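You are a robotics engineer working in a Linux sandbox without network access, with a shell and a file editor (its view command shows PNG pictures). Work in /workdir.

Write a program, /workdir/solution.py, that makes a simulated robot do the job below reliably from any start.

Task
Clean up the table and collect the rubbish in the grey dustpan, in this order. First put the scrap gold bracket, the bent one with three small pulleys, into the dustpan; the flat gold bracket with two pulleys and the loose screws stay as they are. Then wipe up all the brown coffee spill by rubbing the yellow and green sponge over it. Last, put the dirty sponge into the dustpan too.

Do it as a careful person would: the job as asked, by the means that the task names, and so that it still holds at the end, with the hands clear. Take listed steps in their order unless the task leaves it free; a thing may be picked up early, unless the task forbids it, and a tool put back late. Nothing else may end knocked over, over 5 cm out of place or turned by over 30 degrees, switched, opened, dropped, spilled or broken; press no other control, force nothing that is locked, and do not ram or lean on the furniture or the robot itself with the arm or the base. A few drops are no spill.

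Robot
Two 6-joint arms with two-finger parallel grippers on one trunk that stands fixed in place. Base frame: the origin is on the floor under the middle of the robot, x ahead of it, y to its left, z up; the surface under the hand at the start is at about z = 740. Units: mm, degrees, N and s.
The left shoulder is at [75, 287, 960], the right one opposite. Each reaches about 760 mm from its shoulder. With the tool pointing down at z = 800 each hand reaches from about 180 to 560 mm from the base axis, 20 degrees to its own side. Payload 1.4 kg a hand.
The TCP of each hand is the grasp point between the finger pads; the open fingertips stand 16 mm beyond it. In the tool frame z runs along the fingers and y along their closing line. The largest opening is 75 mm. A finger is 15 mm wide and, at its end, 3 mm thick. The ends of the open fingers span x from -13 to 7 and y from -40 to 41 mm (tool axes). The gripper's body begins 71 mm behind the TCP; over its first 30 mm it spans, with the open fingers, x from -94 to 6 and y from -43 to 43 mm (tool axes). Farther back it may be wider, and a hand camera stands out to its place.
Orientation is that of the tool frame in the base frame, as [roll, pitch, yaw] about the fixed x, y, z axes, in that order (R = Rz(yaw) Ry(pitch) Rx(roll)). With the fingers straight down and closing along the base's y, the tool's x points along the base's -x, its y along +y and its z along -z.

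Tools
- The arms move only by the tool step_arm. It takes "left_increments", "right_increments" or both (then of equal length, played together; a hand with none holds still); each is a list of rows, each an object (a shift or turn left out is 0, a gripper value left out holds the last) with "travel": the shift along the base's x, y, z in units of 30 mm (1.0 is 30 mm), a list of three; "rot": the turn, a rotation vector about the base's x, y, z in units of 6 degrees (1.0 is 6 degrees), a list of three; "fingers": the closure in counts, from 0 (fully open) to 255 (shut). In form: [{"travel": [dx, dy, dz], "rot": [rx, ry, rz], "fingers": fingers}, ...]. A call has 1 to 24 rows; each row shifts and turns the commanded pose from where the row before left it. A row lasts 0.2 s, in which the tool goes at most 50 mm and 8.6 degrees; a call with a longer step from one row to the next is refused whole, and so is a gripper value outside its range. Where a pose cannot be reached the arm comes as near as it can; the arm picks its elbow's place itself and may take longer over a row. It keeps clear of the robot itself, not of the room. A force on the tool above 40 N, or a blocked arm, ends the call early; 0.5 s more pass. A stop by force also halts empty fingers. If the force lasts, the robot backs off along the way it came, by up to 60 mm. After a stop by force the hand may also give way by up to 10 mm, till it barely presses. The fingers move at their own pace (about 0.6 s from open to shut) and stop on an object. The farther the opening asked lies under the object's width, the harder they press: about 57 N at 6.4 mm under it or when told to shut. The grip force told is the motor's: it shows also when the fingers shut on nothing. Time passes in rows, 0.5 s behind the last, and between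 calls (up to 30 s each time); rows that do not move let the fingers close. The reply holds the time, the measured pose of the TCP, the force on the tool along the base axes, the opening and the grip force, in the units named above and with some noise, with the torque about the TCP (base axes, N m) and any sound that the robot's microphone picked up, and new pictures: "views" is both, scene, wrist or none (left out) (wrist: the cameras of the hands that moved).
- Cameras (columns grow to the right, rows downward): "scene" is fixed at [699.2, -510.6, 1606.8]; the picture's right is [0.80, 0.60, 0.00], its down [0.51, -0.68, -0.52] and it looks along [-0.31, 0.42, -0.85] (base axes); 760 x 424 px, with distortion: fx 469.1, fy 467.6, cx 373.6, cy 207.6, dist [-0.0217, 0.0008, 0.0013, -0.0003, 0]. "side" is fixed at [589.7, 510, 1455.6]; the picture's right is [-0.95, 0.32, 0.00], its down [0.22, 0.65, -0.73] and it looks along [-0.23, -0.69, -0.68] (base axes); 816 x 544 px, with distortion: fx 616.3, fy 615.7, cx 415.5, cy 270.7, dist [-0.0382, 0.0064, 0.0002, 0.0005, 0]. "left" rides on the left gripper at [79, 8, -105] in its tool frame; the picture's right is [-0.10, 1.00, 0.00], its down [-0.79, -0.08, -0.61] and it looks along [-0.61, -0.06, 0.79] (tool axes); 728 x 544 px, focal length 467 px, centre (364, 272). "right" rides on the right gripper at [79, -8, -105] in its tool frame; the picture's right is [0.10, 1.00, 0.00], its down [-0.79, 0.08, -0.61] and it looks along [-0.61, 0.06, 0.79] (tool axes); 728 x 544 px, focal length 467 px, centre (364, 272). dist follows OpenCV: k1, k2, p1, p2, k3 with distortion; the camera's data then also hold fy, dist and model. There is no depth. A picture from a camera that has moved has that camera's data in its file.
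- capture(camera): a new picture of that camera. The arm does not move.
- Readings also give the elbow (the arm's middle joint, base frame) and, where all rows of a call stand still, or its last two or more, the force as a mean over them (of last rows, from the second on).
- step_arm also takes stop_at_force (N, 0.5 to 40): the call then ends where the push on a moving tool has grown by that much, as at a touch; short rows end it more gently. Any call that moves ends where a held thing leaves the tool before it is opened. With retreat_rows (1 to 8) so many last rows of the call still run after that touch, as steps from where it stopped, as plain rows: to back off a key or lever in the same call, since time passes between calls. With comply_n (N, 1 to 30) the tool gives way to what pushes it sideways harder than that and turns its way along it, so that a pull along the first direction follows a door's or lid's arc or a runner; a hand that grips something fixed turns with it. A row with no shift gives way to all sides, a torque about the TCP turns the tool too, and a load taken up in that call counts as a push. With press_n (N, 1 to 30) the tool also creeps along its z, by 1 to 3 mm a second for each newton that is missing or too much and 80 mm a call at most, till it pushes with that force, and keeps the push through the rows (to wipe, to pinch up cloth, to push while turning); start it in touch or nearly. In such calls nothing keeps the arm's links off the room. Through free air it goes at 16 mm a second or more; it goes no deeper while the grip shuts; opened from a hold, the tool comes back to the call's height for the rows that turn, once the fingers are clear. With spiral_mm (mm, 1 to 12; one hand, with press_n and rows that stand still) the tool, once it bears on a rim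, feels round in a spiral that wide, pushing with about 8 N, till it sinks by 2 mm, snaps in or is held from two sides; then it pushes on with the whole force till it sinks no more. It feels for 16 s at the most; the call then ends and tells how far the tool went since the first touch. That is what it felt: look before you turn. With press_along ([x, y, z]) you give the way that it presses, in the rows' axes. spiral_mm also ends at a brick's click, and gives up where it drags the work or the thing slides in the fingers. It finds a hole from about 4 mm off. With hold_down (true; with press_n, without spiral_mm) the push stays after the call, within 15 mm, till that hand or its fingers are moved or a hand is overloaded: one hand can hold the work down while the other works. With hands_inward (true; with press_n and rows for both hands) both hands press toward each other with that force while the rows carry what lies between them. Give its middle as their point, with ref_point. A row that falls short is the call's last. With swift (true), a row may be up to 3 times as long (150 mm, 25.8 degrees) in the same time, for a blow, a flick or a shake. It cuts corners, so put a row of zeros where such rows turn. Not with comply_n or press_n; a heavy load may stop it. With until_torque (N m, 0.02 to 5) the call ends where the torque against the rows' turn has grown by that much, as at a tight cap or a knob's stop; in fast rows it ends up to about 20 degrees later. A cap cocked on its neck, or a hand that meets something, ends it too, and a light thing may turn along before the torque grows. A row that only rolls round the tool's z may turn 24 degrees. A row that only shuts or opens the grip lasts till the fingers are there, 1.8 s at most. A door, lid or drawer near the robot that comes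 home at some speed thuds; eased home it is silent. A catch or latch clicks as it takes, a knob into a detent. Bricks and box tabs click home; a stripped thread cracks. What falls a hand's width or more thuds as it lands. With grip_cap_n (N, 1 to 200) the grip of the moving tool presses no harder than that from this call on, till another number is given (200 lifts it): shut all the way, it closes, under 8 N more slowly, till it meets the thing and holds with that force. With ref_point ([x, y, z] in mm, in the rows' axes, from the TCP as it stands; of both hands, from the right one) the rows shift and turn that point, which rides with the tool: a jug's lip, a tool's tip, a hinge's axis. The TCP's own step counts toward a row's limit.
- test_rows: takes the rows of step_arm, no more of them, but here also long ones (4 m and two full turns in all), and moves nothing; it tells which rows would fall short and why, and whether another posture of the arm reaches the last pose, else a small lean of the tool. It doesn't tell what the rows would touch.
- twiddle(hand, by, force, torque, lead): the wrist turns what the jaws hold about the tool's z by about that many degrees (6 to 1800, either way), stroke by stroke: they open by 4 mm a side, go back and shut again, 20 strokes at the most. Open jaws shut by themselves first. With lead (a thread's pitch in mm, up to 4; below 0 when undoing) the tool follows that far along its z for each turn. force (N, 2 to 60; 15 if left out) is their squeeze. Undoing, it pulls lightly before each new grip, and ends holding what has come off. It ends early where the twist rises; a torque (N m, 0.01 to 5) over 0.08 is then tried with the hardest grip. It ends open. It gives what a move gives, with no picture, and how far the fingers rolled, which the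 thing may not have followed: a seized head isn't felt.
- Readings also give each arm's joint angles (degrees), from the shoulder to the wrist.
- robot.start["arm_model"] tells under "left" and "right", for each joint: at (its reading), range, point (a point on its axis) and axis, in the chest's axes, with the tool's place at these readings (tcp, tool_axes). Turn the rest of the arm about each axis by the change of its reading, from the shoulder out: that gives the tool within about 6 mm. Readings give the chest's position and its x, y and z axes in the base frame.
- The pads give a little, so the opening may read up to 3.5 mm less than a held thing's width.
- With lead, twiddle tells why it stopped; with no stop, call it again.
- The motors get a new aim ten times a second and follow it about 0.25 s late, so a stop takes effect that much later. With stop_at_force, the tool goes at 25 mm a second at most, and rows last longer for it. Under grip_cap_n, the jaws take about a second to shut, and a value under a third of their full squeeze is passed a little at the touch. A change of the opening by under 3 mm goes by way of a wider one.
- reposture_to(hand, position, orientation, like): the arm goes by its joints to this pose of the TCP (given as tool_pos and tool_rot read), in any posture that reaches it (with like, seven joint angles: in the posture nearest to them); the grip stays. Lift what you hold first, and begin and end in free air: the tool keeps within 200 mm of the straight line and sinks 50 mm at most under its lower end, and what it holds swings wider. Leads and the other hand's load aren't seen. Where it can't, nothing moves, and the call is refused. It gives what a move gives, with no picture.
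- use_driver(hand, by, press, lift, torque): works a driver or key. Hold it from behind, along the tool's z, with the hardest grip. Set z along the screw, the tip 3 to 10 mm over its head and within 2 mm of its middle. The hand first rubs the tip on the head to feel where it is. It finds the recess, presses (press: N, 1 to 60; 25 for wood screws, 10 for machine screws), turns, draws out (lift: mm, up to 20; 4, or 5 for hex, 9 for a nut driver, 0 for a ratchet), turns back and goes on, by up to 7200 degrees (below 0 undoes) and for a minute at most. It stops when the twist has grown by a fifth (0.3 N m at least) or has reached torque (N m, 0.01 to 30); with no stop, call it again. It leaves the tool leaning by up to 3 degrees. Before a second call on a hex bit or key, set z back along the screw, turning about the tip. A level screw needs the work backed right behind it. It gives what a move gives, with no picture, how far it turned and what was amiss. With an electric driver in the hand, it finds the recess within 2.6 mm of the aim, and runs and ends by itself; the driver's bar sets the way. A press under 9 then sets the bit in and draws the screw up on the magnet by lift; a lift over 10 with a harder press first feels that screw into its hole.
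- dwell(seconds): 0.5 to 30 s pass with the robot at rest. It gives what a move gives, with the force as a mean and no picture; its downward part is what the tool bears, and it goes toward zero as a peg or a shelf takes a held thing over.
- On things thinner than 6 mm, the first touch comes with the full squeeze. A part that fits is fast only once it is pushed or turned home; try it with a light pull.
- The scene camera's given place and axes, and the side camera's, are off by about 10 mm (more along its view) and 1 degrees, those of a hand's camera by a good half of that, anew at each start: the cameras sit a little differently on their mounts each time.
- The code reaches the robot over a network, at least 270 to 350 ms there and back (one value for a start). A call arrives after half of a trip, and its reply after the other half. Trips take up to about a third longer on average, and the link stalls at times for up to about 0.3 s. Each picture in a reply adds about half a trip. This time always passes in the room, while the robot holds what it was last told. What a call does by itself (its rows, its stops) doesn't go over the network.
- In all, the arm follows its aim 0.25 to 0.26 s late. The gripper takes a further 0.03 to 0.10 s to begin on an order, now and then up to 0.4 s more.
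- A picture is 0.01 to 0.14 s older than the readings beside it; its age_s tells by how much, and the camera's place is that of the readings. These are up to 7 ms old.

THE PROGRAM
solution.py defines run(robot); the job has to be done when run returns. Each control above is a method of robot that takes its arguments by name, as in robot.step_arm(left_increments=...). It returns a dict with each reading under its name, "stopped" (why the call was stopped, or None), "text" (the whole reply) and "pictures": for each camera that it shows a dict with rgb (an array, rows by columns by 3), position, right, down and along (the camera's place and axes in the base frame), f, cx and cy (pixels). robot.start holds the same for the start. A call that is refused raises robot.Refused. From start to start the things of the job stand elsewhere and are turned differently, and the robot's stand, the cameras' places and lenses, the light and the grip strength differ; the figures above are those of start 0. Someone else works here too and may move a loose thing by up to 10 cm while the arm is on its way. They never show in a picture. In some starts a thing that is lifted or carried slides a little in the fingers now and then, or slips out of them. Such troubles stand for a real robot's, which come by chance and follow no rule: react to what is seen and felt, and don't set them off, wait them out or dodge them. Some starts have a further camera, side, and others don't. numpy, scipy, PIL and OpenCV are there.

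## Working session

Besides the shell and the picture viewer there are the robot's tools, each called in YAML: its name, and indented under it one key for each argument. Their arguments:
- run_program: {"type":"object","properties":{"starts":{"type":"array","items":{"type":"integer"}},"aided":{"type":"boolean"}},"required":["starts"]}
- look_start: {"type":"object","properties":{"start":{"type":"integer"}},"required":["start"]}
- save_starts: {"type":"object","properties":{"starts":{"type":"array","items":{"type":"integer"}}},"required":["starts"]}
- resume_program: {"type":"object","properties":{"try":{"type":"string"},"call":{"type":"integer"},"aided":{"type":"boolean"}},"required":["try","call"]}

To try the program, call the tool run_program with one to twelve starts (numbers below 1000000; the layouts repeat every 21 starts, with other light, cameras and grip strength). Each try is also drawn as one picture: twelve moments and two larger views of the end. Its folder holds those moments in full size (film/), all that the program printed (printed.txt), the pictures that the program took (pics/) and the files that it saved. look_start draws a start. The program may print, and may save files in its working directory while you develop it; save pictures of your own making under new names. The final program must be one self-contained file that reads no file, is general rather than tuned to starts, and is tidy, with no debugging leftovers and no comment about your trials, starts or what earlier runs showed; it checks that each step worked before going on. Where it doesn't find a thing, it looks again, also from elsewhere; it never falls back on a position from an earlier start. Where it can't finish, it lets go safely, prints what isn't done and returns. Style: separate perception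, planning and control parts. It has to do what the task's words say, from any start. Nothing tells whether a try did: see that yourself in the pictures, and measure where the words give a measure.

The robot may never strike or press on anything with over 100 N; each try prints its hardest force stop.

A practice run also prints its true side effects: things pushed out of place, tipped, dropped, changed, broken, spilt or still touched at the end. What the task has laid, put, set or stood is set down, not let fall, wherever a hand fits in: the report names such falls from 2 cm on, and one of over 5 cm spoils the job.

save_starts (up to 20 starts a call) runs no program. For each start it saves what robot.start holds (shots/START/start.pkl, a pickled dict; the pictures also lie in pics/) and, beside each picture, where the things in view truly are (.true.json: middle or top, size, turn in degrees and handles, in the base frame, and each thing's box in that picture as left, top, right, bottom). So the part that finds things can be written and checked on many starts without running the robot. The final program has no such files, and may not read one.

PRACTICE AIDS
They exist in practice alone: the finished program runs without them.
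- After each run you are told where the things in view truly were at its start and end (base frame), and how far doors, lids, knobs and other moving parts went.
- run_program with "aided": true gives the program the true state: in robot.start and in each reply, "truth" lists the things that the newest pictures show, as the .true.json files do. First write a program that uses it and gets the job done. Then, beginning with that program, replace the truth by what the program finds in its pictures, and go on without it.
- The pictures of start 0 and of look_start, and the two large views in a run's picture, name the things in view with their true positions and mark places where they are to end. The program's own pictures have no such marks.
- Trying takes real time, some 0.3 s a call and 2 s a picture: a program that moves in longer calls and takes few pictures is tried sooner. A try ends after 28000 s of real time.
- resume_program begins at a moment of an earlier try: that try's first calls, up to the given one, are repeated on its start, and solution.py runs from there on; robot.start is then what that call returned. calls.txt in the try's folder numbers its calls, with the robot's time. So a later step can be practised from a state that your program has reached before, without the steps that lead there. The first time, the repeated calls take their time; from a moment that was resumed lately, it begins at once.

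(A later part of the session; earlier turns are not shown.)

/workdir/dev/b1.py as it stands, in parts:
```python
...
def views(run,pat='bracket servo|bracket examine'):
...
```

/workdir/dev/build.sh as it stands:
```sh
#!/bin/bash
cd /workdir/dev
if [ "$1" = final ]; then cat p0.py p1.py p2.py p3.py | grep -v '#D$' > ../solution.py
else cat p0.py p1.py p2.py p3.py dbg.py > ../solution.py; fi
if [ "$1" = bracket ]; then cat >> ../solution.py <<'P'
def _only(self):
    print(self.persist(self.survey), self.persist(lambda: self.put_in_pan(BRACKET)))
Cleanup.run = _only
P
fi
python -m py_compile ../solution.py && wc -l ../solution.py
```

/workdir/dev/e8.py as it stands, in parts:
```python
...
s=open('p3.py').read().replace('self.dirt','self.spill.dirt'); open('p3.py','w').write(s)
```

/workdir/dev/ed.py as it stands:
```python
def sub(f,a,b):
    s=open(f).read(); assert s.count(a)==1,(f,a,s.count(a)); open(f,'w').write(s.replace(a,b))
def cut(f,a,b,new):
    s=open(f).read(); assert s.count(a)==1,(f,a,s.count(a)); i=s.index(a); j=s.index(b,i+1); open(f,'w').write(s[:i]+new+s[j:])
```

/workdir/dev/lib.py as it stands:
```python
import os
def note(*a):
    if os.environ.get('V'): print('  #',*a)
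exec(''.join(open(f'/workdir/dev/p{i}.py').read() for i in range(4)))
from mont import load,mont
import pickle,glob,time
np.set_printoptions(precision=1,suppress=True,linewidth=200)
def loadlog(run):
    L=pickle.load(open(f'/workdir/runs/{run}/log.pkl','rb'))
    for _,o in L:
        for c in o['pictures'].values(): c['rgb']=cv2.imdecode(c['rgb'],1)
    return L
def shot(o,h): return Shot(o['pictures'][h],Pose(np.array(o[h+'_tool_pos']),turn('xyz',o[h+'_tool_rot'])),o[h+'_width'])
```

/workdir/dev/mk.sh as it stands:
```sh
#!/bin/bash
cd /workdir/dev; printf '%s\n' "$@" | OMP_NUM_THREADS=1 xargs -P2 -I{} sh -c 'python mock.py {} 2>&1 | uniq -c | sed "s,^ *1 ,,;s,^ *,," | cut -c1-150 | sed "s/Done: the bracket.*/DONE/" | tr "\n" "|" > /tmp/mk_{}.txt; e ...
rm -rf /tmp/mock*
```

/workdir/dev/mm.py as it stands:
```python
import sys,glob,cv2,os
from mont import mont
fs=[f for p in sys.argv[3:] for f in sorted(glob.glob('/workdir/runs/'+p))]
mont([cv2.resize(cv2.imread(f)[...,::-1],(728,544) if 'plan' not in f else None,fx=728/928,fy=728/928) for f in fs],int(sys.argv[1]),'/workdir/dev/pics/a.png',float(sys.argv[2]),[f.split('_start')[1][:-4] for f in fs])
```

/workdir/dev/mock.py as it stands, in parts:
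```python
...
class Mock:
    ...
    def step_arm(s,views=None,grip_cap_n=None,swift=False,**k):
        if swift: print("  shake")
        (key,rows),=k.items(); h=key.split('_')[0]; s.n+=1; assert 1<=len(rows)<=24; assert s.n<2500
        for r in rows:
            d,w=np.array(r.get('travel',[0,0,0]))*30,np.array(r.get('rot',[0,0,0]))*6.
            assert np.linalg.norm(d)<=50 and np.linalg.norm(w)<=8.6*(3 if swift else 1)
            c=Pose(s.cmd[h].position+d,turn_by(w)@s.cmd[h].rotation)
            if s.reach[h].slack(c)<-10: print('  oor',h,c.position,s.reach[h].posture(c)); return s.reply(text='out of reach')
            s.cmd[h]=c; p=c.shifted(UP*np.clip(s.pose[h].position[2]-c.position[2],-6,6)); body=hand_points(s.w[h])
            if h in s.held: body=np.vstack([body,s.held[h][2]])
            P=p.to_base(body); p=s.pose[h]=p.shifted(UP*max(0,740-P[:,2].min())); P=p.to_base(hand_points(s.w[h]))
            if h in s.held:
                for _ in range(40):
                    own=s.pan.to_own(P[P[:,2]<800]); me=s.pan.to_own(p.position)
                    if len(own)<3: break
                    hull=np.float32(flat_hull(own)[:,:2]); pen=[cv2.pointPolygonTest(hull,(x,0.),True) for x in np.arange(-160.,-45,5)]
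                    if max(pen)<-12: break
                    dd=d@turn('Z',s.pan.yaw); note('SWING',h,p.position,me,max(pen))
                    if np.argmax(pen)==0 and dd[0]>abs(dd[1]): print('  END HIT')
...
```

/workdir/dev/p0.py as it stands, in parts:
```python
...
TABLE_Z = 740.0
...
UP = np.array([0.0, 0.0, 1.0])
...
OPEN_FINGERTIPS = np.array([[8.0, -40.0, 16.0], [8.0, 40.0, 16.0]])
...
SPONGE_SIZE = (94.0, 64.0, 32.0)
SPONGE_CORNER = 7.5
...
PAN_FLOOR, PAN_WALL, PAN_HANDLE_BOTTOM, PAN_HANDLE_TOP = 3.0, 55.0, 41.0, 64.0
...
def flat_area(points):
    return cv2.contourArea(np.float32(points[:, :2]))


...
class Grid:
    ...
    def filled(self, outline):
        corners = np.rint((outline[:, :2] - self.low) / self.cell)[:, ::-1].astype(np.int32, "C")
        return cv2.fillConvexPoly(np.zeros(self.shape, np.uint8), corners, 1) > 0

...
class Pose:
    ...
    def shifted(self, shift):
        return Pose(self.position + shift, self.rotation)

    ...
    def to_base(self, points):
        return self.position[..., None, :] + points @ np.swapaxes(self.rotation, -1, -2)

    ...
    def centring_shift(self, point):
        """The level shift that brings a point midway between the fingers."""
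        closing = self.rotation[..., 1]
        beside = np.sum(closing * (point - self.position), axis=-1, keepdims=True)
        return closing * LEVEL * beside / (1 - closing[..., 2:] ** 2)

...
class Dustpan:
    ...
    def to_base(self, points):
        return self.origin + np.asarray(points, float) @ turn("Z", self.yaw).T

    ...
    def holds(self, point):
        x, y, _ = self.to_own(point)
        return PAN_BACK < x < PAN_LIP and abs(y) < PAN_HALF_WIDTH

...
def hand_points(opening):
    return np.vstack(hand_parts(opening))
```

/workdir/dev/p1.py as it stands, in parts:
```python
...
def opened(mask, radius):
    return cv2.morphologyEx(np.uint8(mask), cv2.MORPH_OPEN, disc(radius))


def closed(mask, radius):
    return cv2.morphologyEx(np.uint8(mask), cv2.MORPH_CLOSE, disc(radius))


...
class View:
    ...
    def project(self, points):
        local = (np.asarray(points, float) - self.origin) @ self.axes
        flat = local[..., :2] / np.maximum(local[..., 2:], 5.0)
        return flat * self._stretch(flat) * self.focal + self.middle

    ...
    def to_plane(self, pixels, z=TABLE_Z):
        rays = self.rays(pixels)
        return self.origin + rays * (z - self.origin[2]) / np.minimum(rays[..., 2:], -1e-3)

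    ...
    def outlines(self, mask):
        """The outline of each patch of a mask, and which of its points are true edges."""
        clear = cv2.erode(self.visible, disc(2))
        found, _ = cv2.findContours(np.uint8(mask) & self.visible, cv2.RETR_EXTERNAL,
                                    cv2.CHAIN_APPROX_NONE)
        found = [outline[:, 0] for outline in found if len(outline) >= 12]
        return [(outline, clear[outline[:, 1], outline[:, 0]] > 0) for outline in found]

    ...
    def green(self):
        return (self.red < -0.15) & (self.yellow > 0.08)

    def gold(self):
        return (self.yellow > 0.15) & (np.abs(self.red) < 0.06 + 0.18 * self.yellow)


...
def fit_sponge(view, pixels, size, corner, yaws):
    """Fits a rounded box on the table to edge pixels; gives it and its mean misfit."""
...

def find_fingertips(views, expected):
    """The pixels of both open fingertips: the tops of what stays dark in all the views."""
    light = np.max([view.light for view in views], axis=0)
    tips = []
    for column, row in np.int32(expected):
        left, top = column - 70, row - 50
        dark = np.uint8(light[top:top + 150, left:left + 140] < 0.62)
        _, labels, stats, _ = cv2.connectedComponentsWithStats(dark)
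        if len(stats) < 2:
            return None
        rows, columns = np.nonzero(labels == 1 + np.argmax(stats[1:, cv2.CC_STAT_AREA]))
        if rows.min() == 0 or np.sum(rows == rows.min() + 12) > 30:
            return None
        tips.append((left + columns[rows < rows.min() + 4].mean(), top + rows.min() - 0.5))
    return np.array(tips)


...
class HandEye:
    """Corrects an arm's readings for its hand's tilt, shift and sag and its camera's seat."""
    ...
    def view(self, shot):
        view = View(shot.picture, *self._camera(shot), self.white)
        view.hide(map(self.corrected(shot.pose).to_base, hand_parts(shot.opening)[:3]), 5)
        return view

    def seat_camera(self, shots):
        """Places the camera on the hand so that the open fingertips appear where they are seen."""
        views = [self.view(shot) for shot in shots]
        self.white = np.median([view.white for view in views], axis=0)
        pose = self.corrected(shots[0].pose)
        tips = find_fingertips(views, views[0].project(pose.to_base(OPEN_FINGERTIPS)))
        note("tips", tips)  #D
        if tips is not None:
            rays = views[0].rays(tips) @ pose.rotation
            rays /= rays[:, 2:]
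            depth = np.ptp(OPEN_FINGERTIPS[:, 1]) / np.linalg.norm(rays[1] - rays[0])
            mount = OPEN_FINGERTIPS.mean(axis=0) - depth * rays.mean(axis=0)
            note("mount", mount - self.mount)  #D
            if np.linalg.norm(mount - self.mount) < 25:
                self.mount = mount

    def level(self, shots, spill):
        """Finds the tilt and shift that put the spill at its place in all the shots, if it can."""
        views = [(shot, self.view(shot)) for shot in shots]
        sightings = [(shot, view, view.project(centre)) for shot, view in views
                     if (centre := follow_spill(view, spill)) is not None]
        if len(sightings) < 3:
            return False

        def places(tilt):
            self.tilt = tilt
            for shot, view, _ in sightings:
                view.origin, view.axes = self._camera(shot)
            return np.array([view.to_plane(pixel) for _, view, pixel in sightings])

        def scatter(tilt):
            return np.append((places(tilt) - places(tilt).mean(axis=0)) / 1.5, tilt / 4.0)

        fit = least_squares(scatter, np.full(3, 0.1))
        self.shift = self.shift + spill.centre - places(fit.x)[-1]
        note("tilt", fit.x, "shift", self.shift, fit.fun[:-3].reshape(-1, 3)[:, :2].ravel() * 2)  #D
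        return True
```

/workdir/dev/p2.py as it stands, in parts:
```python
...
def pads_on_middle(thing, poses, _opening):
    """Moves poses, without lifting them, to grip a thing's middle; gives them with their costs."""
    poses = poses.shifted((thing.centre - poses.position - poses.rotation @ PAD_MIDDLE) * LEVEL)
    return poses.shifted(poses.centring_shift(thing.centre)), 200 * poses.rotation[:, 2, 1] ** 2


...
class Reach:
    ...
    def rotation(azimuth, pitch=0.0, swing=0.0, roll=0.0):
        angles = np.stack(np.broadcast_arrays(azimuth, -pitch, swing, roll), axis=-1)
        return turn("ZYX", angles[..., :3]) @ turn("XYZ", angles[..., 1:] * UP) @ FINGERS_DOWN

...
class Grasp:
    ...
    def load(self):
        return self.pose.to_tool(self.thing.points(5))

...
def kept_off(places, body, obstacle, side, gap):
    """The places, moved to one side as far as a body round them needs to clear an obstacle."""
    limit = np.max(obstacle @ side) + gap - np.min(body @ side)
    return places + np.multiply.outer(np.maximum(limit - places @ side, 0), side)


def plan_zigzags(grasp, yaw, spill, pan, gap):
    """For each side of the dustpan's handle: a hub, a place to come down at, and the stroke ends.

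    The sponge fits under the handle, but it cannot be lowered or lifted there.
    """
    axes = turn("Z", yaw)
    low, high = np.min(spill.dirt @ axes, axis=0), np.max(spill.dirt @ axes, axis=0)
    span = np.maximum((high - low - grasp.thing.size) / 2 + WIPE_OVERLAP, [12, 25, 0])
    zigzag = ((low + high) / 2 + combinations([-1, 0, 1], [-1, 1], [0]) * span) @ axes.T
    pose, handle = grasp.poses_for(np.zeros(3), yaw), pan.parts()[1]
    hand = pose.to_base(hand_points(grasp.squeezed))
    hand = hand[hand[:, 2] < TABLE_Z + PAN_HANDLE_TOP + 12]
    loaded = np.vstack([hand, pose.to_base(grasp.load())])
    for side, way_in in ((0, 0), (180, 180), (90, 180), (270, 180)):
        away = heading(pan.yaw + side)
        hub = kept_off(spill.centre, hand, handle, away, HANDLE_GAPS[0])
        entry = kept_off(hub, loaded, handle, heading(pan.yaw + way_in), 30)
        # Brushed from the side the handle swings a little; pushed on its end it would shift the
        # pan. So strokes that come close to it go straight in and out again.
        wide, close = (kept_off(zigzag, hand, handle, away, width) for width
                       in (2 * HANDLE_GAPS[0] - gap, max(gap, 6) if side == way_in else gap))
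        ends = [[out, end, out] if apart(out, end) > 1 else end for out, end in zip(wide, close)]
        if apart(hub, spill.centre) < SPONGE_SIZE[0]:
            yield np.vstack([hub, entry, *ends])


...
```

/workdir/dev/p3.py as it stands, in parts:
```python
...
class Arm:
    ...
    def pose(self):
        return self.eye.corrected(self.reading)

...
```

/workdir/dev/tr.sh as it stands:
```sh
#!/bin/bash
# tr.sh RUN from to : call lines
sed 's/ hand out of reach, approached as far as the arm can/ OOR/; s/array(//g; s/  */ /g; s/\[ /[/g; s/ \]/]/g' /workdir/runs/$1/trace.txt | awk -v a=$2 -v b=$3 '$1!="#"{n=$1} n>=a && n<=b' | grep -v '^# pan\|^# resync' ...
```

```bash
cd /workdir/dev; cat > g30.py <<'E'
from lib import *
import sys
R=[]
for f in sorted(glob.glob('../runs/0[4-9]*/log.pkl')):
    run=f.split('/')[2]
    if run<'045': continue
    L=pickle.load(open(f,'rb')); st=L[0][1]
    if 'arm_model' not in st or 'left' not in st['pictures']: continue
    for h in('left','right'):
        os_=[o for _,o in L[1:] if h in o['pictures']][:4]
        if len(os_)<4: continue
        for o in os_: o['pictures'][h]['rgb']=cv2.imdecode(o['pictures'][h]['rgb'],1)
        S=[shot(o,h) for o in os_]; eye=HandEye(S[0],np.array([70,300*(1 if h=='left' else -1),960.]))
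        V=[eye.view(s) for s in S]; pose=S[0].pose; ex=V[0].project(pose.to_base(OPEN_FINGERTIPS)); tips=find_fingertips(V,ex)
        if tips is None: print(run,h,'None'); continue
        rays=V[0].rays(tips)@pose.rotation; rays/=rays[:,2:]; depth=80/np.linalg.norm(rays[1]-rays[0]); m=OPEN_FINGERTIPS.mean(0)-depth*rays.mean(0)-eye.mount
        R.append((run,h,*m,depth*(rays[1,0]-rays[0,0]),np.abs(tips-ex).max()))
        if run.startswith('066') and h=='left': cv2.imwrite('pics/a.png',cv2.resize(np.hstack([s.picture['rgb'][...,::-1] for s in S]+[np.dstack([np.uint8(np.max([v.light for v in V],0).clip(0,1)*255)]*3)]),None,fx=.4,fy=.4))
A=np.array([r[2:] for r in R]); print(len(A))
for h in('left','right'): B=A[[r[1]==h for r in R]]; print(h,np.percentile(B,[0,2,50,98,100],axis=0))
for r in R:
    if abs(r[5])>2 or np.linalg.norm(r[2:5])>15: print(r[:2],np.array(r[2:]))
E
python g30.py; cp pics/a.png pics/b.png; python mm.py 4 0.5 '052_start1007/d01[12]*' '052_start1008/d01[12]*'; python - <<'E'
import cv2,numpy as np
a,b=cv2.imread('/workdir/dev/pics/a.png'),cv2.imread('/workdir/dev/pics/b.png'); b=cv2.resize(b,(a.shape[1],b.shape[0])); cv2.imwrite('/workdir/dev/pics/a.png',np.vstack([b,a]))
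E
```

```text
142
left [[-16.   -7.8 -15.7  -9.2   3.6]
 [-12.4  -6.5 -14.9  -4.7   6.1]
 [  2.3  -0.6  -0.4  -0.   19.7]
 [ 13.4   6.9  19.    1.   50. ]
 [ 17.4   8.5  31.1   1.3  68.1]]
right [[-10.5  -8.5 -14.5  -1.6   5.6]
 [ -9.8  -7.4 -13.1  -1.5   7. ]
 [  3.   -1.1  -0.8  -0.1  20.7]
 [ 14.1   6.6   9.7   1.   41.6]
 [ 18.1  11.2  14.7   1.3  45.1]]
('045_start79', 'right') [12.3 -1.3 -8.7  0.4 21.5]
('049_start78', 'right') [15.3 -1.2  1.3 -1.6 45.1]
('051_start90', 'left') [-9.1 -1.5 12.1  0.  19. ]
('051_start91', 'left') [ 12.9   0.7 -14.1  -0.5  17.7]
('051_start93', 'right') [ 18.1  -4.8 -13.5  -0.2  29.3]
('051_start94', 'right') [ 11.5  -1.7 -12.5  -0.4  16.7]
('052_start1003', 'left') [  8.1   8.5 -13.1  -0.4  37.6]
('052_start1009', 'right') [-9.4  2.8 14.7  0.6 26.6]
('055_start100', 'left') [ 12.4  -7.8 -12.    0.4  40.5]
('060_start113', 'left') [  9.5  -2.8 -15.5  -0.3  26.2]
('060_start20021', 'left') [ 13.7   6.9 -12.4   0.   32.5]
('060_start20063', 'left') [11.9 -0.2 -9.7  1.3 16.9]
('060_start20084', 'left') [  9.3  -3.8 -13.2  -0.   27.2]
('060_start20126', 'left') [ 17.4  -0.6 -15.7  -1.   26.6]
('065_start119', 'left') [-14.6   3.2  23.6  -9.2  56.3]
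('066_start98', 'left') [-16.    3.2  31.1  -7.   68.1]
```

View /workdir/dev/pics/a.png

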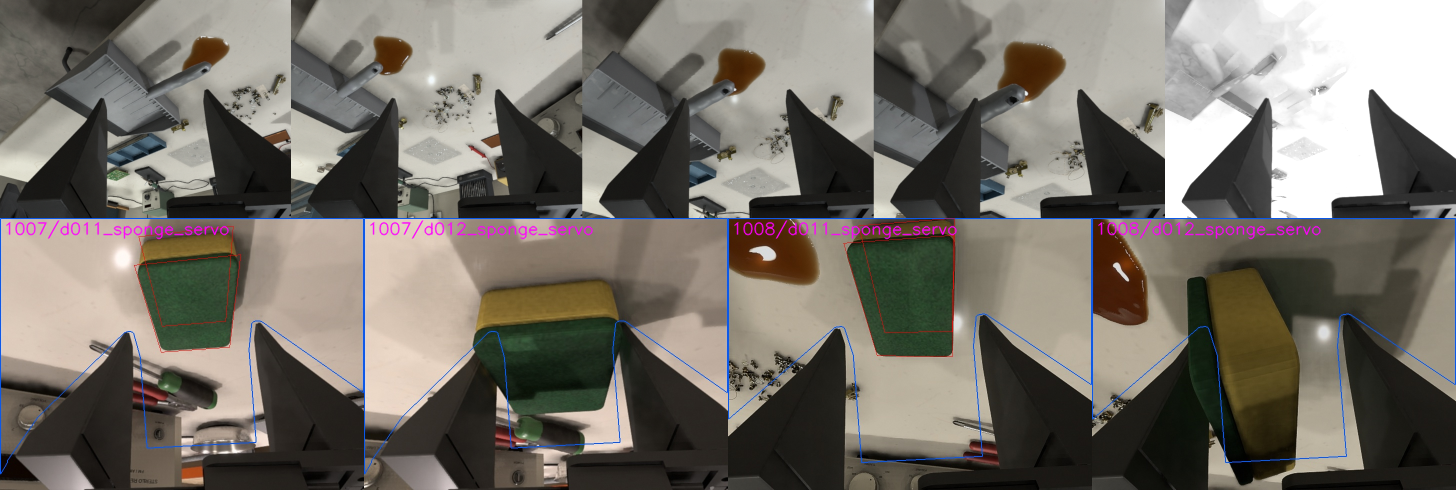

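```bash
cd /workdir/dev; ./tr.sh 052_start1008 75 88 150; grep -n "^def find_sponges" -A42 p1.py; diff <(grep -A42 "^def find_sponges" ../runs/052_start1007/solution.py) <(grep -A42 "^def find_sponges" p1.py)
```

```text
75 r t 135.7 n 13 p [284.3 -326.6 982.1] e [3.3 0.6 2.1] [-0.2 -0. 0.4] f [5.3 0. 1.5] w 74.8 0.1 sl 27 
76 l t 139.4 n 14 p [436.6 138.3 896.1] e [-0.2 1.2 2.2] [-0.2 -0.3 0.4] f [0.5 0.5 1.1] w 75.1 0.0 sl 20 
77 l t 140.5 n 1 p [436.6 138.3 895.9] e [-0.2 1.2 2.] [-0.2 -0.3 0.4] f [-4.2 1.5 -0.8] w 75.1 0.0 sl 20 
# check sponge examine ([443.7, 138.2, 756.]), 26, [94., 64., 32.]), True)
# plan left sponge open 75.0 cost 14.65 at [438.9 138. 769.1] posture [-18.3 9.9 -1.5 44.8] zxy [25.9 -8. -6.] thing yaw 25.91 slack 126.43
79 l t 151.3 n 8 p [428.4 143.5 839.] e [0.9 -0.2 -4.] [0.9 0.6 -0.6] f [5.7 -1.9 -0.1] w 75.1 0.0 sl 123 
80 l t 152.7 n 2 p [434.3 141.2 825.] e [3.3 -0.7 4.] [0.3 -0.8 -0.5] f [1.6 -1. 1.7] w 75.1 0.1 sl 126 
81 l t 153.8 n 1 p [434.2 141.4 824.7] e [3.2 -0.5 3.7] [0.4 -0.7 -0.5] f [0.1 0. 1.2] w 75.1 0.0 sl 126 
# check sponge servo ([447.7, 137.1, 756.]), 26, [94., 64., 32.]), True)
# offset [4. -1.1 0.] 0.14
82 l t 155.3 n 2 p [435.1 141. 810.8] e [2.4 0.1 4.8] [0.4 -0.7 -0.4] f [0.1 -0.7 2.3] w 75.1 0.1 sl 128 
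83 l t 156.6 n 2 p [436.8 139.4 794.1] e [1.4 0.1 3.1] [0.4 -0.3 -0.3] f [-4.5 2.2 3.] w 75.1 0.1 sl 128 
84 l t 157.9 n 2 p [437.3 139.2 781.3] e [-0.7 0.9 1.] [0.6 0.1 -0.4] f [-4.3 1.6 0.9] w 75.1 0.1 sl 127 
85 l t 159.0 n 1 p [440.7 137.3 778.] e [-0.3 0.2 4.1] [0.1 -0.1 -0.4] f [-4.1 1.2 1.6] w 75.1 0.1 sl 125 
86 l t 160.1 n 1 p [442.4 134.4 773.1] e [0.5 -2.7 5.2] [-0.3 -0.4 -0.5] f [-4.3 1.3 3.2] w 75.1 0.0 sl 125 
87 l t 161.2 n 1 p [446.1 133.4 769.5] e [3.9 -5.4 7.6] [-0.8 -1. -0.4] f [0. 0.5 2.5] w 75.1 0.1 sl 126 
88 l t 162.3 n 1 p [444.4 134.3 762.2] e [1.3 -4. 6.3] [-0.5 -0.4 -0.3] f [-2. 0.6 3.9] w 75.1 0.1 sl 125 
196:def find_sponges(view, last=None):
197-    """Patches with the sponge's colours and shape, lying flat or on a long side; best first."""
198-    green, yellow = view.green(), view.gold() & (view.yellow > 0.3)
199-    length, width, height = SPONGE_SIZE
200-    yaws = (0.0, 45.0, 90.0, 135.0) if last is None else (last.yaw,)
201-    found = []
202-    for outline, true in view.outlines(opened(closed(green | yellow, 2), 2)):
203-        points = view.to_plane(outline, TABLE_Z + height / 2)
204-        middle = points.mean(axis=0)
205-        if not in_work_area(middle) or not 2500 < flat_area(points) < 25000 or true.sum() < 20:
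206-            continue
207-        pad = opened(view.filled(outline) & green, 1) > 0
208-        # The scouring pad's green is a bluish one, though less so in deep shade.
209-        most_yellow = -view.red[pad] * np.interp(view.light[pad], [0.2, 0.3], [1.1, 0.85])
210-        if pad.any() and np.mean(view.yellow[pad] < most_yellow) < 0.5:
211-            continue
212-        pixels = outline[true][::max(1, true.sum() // 120)]
213-        flat = fit_sponge(view, pixels, SPONGE_SIZE, SPONGE_CORNER, yaws)
214-        on_edge = fit_sponge(view, pixels, (length, height, width), 2.0, yaws)
215-        stands_on_edge = last.size != SPONGE_SIZE if last else on_edge[1] < 0.5 * flat[1]
216-        sponge, misfit = on_edge if stands_on_edge else flat
217-        mottling = np.std(np.log(view.light[pad])) if pad.any() else 0.2
218-        if misfit < 6.0:
219-            found.append((misfit + 10 * mottling, replace(sponge, whole=true.mean() > 0.6)))
220-    return [sponge for _, sponge in sorted(found, key=lambda pair: pair[0])]
221-
222-
223-def bracket_shape(rest):
224-    """The bent bracket's parts as it rests in one way, counted from the middle of its box."""
225-    wheel = np.array([PULLEY_RADIUS * heading(yaw) + z * UP
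226-                      for yaw in range(0, 360, 45) for z in (-2, 2)])
227-    parts = [combinations(*box) for box in BRACKET_BOXES] + [wheel + hub for hub in BRACKET_PULLEYS]
228-    parts = [part @ turn("YX", rest).T for part in parts]
229-    low, high = np.vstack(parts).min(axis=0), np.vstack(parts).max(axis=0)
230-    return tuple(part - at_height((low + high) / 2, low[2] + BRACKET_SIZE[2] / 2) for part in parts)
231-
232-
233-def fit_bracket(view, guesses, steps):
234-    """Matches the bracket's silhouette to what is yellow, by steps in yaw, x, y and perhaps z."""
235-    yellow = np.float32(np.interp(view.yellow, [0.08, 0.24], [-1, 1]) * view.visible)
236-    simplex = np.vstack([np.zeros(len(steps)), np.diag(steps)])
237-
238-    def changed(guess, change):
```

```bash
cd /workdir/dev; cat > g31.py <<'E'
from lib import *
L=loadlog('052_start1007'); h='left'
S=[(n,shot(o,h)) for n,o in L[1:] if h in o['pictures']]
eye=HandEye(S[0][1],np.array([70,300,960.])); eye.seat_camera([s for _,s in S[:4]]); eye.tilt=np.array([-2.5,2.5,2])
for n,s in S:
    if not 75<n<112: continue
    view=eye.view(s); green, yellow = view.green(), view.gold() & (view.yellow > 0.3)
    for outline,true in view.outlines(opened(closed(green | yellow, 2), 2)):
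        P=view.to_plane(outline,756); pad=opened(view.filled(outline)&green,1)>0
        if flat_area(P)<1500 or not pad.any(): continue
        my=-view.red[pad]*np.interp(view.light[pad],[.2,.3],[1.1,.85]); px=outline[true][::max(1,true.sum()//120)]
        print(n,P.mean(0),round(flat_area(P)),true.sum(),np.mean(view.yellow[pad]<my).round(2),np.median(view.light[pad]).round(2),np.median(view.yellow[pad]/-view.red[pad]).round(2),fit_sponge(view,px,SPONGE_SIZE,SPONGE_CORNER,(0,45,90,135))[1])
E
python g31.py
```

```text
78 [463.7 259.2 756. ] 7774 730 0.99 0.32 0.63 1.1348154953325775
88 [481.9 267.6 756. ] 10150 843 0.93 0.27 0.71 3.9345139596019725
92 [460.1 254.4 756. ] 7154 559 0.99 0.33 0.64 0.32303067946151576
96 [463.3 253.2 756. ] 7657 761 0.99 0.25 0.66 0.5791059813819238
107 [468.3 253.  756. ] 8428 722 0.95 0.28 0.7 0.9648291070628437
```

```bash
cd /workdir/dev; cat > e.py <<'E'
from ed import *
sub('p1.py','def find_fingertips(views, expected):','def find_fingertips(views, expected, darkness):')
sub('p1.py','left:left + 140] < 0.62)','left:left + 140] < darkness)')
cut('p1.py','        tips = find_fingertips(views, views[0]','    def level(self','''        expected = views[0].project(pose.to_base(OPEN_FINGERTIPS))
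        for darkness in (0.62, 0.52, 0.44, 0.36):
            tips = find_fingertips(views, expected, darkness)
            note("tips", darkness, tips)  #D
            if tips is None:
                continue
            rays = views[0].rays(tips) @ pose.rotation
            rays /= rays[:, 2:]
            rays *= np.ptp(OPEN_FINGERTIPS[:, 1]) / np.linalg.norm(rays[1] - rays[0])
            mount = np.mean(OPEN_FINGERTIPS - rays, axis=0)
            note("mount", mount - self.mount, np.ptp(rays[:, 0]))  #D
            side_by_side = np.ptp(rays[:, 0]) < 2.5
            if side_by_side and np.linalg.norm(mount - self.mount) < 30:
                self.mount = mount
                return

''')
sub('p2.py','''    return poses.shifted(poses.centring_shift(thing.centre)), 200 * poses.rotation[:, 2, 1] ** 2
''','''    top = thing.centre + thing.size[2] / 2 * UP
    return poses.shifted(poses.centring_shift(top)), 200 * poses.rotation[:, 2, 1] ** 2
''')
cut('p2.py','    hand = pose.to_base(hand_points(grasp.squeezed))','    for side, way_in in','''    body = pose.to_base(np.vstack([hand_points(grasp.squeezed), grasp.load()]))
    body = body[body[:, 2] < TABLE_Z + PAN_HANDLE_TOP + 12]
    tall = body[body[:, 2] > TABLE_Z + PAN_HANDLE_BOTTOM - 8]
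''')
sub('p2.py','kept_off(spill.centre, hand, handle','kept_off(spill.centre, tall, handle')
sub('p2.py','kept_off(hub, loaded, handle','kept_off(hub, body, handle')
sub('p2.py','kept_off(zigzag, hand, handle','kept_off(zigzag, tall, handle')
sub('mock.py',"            if h in s.held:\n                for _ in range(40):","            if h in s.held and s.held[h][0]=='S' and not s.pan.holds(p.position):\n                for _ in range(40):")
E
python e.py; cat > g32.py <<'E'
from lib import *
import sys
for run in sys.argv[1:]:
    L=loadlog(run); h='left'; S=[shot(o,h) for n,o in L[1:] if h in o['pictures']][:4]
    eye=HandEye(S[0],np.array([70,300,960.])); m=eye.mount; eye.seat_camera(S); print(run,eye.mount-m)
    V=[eye.view(s) for s in S]
    for d in (.62,.52,.44,.36):
        t=find_fingertips(V,V[0].project(S[0].pose.to_base(OPEN_FINGERTIPS)),d); print('  ',d,None if t is None else t.ravel())
E
python g32.py 066_start98 061_start98 065_start119 061_start119 055_start100; ./build.sh; ./mk.sh 14:over160_16 5:panNear 2 7:slipS | sed 's/TROUBLE some coffee is left on the table/left/g'
```

```text
066_start98 [ 7.  -6.1  1.7]
   0.62 None
   0.52 None
   0.44 [253.9 244.5 517.  223.5]
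   0.36 [253.8 245.5 517.1 223.5]
061_start98 [ 6.8 -6.3  1.6]
   0.62 [254.2 244.5 517.1 222.5]
   0.52 [254.  244.5 517.2 223.5]
   0.44 [254.1 245.5 517.  223.5]
   0.36 [253.9 245.5 517.3 223.5]
065_start119 [ 1.  -1.8  6.3]
   0.62 [174.5 208.5 508.6 213.5]
   0.52 [166.7 217.5 508.7 213.5]
   0.44 [232.6 236.5 508.8 214.5]
   0.36 [232.2 236.5 508.6 214.5]
061_start119 [ 1.  -2.1  5.9]
   0.62 [232.9 236.5 508.6 213.5]
   0.52 [232.5 236.5 508.7 213.5]
   0.44 [232.5 236.5 508.8 214.5]
   0.36 [232.7 237.5 508.6 214.5]
055_start100 [ 12.4  -7.8 -12. ]
   0.62 [271.1 234.5 510.9 213.5]
   0.52 [271.  235.5 510.9 213.5]
   0.44 [271.1 235.5 510.6 213.5]
   0.36 [271.1 235.5 511.1 214.5]
1902 ../solution.py
== 14:over160_16|30   shake|2 left|DONE|calls 560 dirt 0 {'B': ([44., 50.]), 'S': ([ 49., -40.])} fall {'B': 5, 'S': 5} panhits 0 swing -5 unused set() 101s|
== 5:panNear|left|DONE|calls 298 dirt 0 {'B': ([ 46., -71.]), 'S': ([48., 20.])} fall {'B': 5, 'S': 5} panhits 0 swing 0 unused set() 75s|
== 2|DONE|calls 222 dirt 0 {'B': ([48., 58.]), 'S': ([ 47., -39.])} fall {'B': 5, 'S': 5} panhits 0 swing 0 unused set() 33s|
== 7:slipS|30   shake|TROUBLE the left arm was stopped: the held thing left the tool|DONE|calls 326 dirt 0 {'B': ([ 44., -69.]), 'S': ([44., 19.])} fall {'B': 5, 'S': 5} panhits 0 swing 0 unused set() 47s|
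```

```bash
cd /workdir/dev; grep -n "^def rides_along" -A28 p1.py; grep -h -E "^# (ride|cling)" ../runs/06[0-7]*/trace.txt ../runs/056*/trace.txt | head -30; python mock.py 7 >/dev/null; grep -m4 -B3 -E "^# (ride|cling)" /tmp/mock*/trace.txt | cut -c1-150; rm -rf /tmp/mock*
```

```text
380:def rides_along(before, after, space):
381-    """Whether a gold thing in that space looks the same to a hand's camera after a move."""
382-    mask = before.gold() & (before.silhouette(space) > 0)
383-    details = [(view.light - cv2.blur(view.light, (15, 15)))[mask] for view in (before, after)]
384-    note("rides", mask.sum(), np.corrcoef(details)[0, 1] if mask.sum() > 9 else 0)  #D
385-    return mask.sum() > 1500 and np.corrcoef(details)[0, 1] > 0.62
386-
387-
388-def find_fingertips(views, expected, darkness):
389-    """The pixels of both open fingertips: the tops of what stays dark in all the views."""
390-    light = np.max([view.light for view in views], axis=0)
391-    tips = []
392-    for column, row in np.int32(expected):
393-        left, top = column - 70, row - 50
394-        dark = np.uint8(light[top:top + 150, left:left + 140] < darkness)
395-        _, labels, stats, _ = cv2.connectedComponentsWithStats(dark)
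396-        if len(stats) < 2:
397-            return None
398-        rows, columns = np.nonzero(labels == 1 + np.argmax(stats[1:, cv2.CC_STAT_AREA]))
399-        if rows.min() == 0 or np.sum(rows == rows.min() + 12) > 30:
400-            return None
401-        tips.append((left + columns[rows < rows.min() + 4].mean(), top + rows.min() - 0.5))
402-    return np.array(tips)
403-
404-
405-@dataclass
406-class Shot:
407-    """A hand camera's picture with the tool's pose and opening as they were read."""
408-
# rides 7481 -0.01
# rides 6116 0.0
# rides 5064 -0.03
# rides 5216 -0.01
# rides 6816 -0.06
# rides 6843 -0.01
# rides 7086 -0.01
# rides 5100 0.03
# rides 11296 0.12
# rides 6118 -0.02
# rides 5330 0.03
# rides 5974 0.01
# rides 15225 -0.05
# rides 12457 0.1
# rides 11659 -0.03
71 r t 0 n 1 p [ 337. -295.  769.] e [ 0.  0. -6.] [-0.  0. -0.] f [0. 0. 0.] w 40.0 0.0 sl 82  
72 r t 0 n 1 p [ 337. -295.  775.] e [ 0.  0. -6.] [-0.  0. -0.] f [0. 0. 0.] w 40.0 0.0 sl 82  
73 r t 0 n 1 p [ 337. -295.  775.] e [ 0.  0. -6.] [-0.  0. -0.] f [0. 0. 0.] w 40.0 0.0 sl 82  
# rides 10638 0.93
74 r t 0 n 2 p [ 337. -295.  775.] e [0. 0. 6.] [-0. -0. -0.] f [0. 0. 0.] w 40.0 0.0 sl 82  
75 r t 0 n 21 p [ 337. -295.  775.] e [0. 0. 6.] [ 0. -0.  0.] f [0. 0. 0.] w 40.0 0.0 sl 82  
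76 r t 0 n 1 p [ 337. -295.  775.] e [0. 0. 6.] [ 0. -0.  0.] f [0. 0. 0.] w 40.0 0.0 sl 82  
# rides 9609 1.0
77 r t 0 n 1 p [ 337. -295.  775.] e [0. 0. 6.] [ 0. -0.  0.] f [0. 0. 0.] w 40.0 0.0 sl 82  
78 r t 0 n 21 p [ 337. -295.  775.] e [0. 0. 6.] [-0.  0.  0.] f [0. 0. 0.] w 40.0 0.0 sl 82  
79 r t 0 n 1 p [ 337. -295.  775.] e [0. 0. 6.] [-0.  0.  0.] f [0. 0. 0.] w 40.0 0.0 sl 82  
# rides 9609 1.0
80 r t 0 n 1 p [ 337. -295.  775.] e [0. 0. 6.] [-0.  0.  0.] f [0. 0. 0.] w 40.0 0.0 sl 82  
81 r t 0 n 21 p [ 337. -295.  775.] e [0. 0. 6.] [-0. -0.  0.] f [0. 0. 0.] w 40.0 0.0 sl 82  
82 r t 0 n 1 p [ 337. -295.  775.] e [0. 0. 6.] [-0. -0.  0.] f [0. 0. 0.] w 40.0 0.0 sl 82  
# rides 9609 1.0grep: ../runs/056*/trace.txt: No such file or directory
```

```bash
cd /workdir/dev; mkdir -p bak/v068; cp p?.py dbg.py bak/v068/; ./build.sh
```

```text
1902 ../solution.py
```

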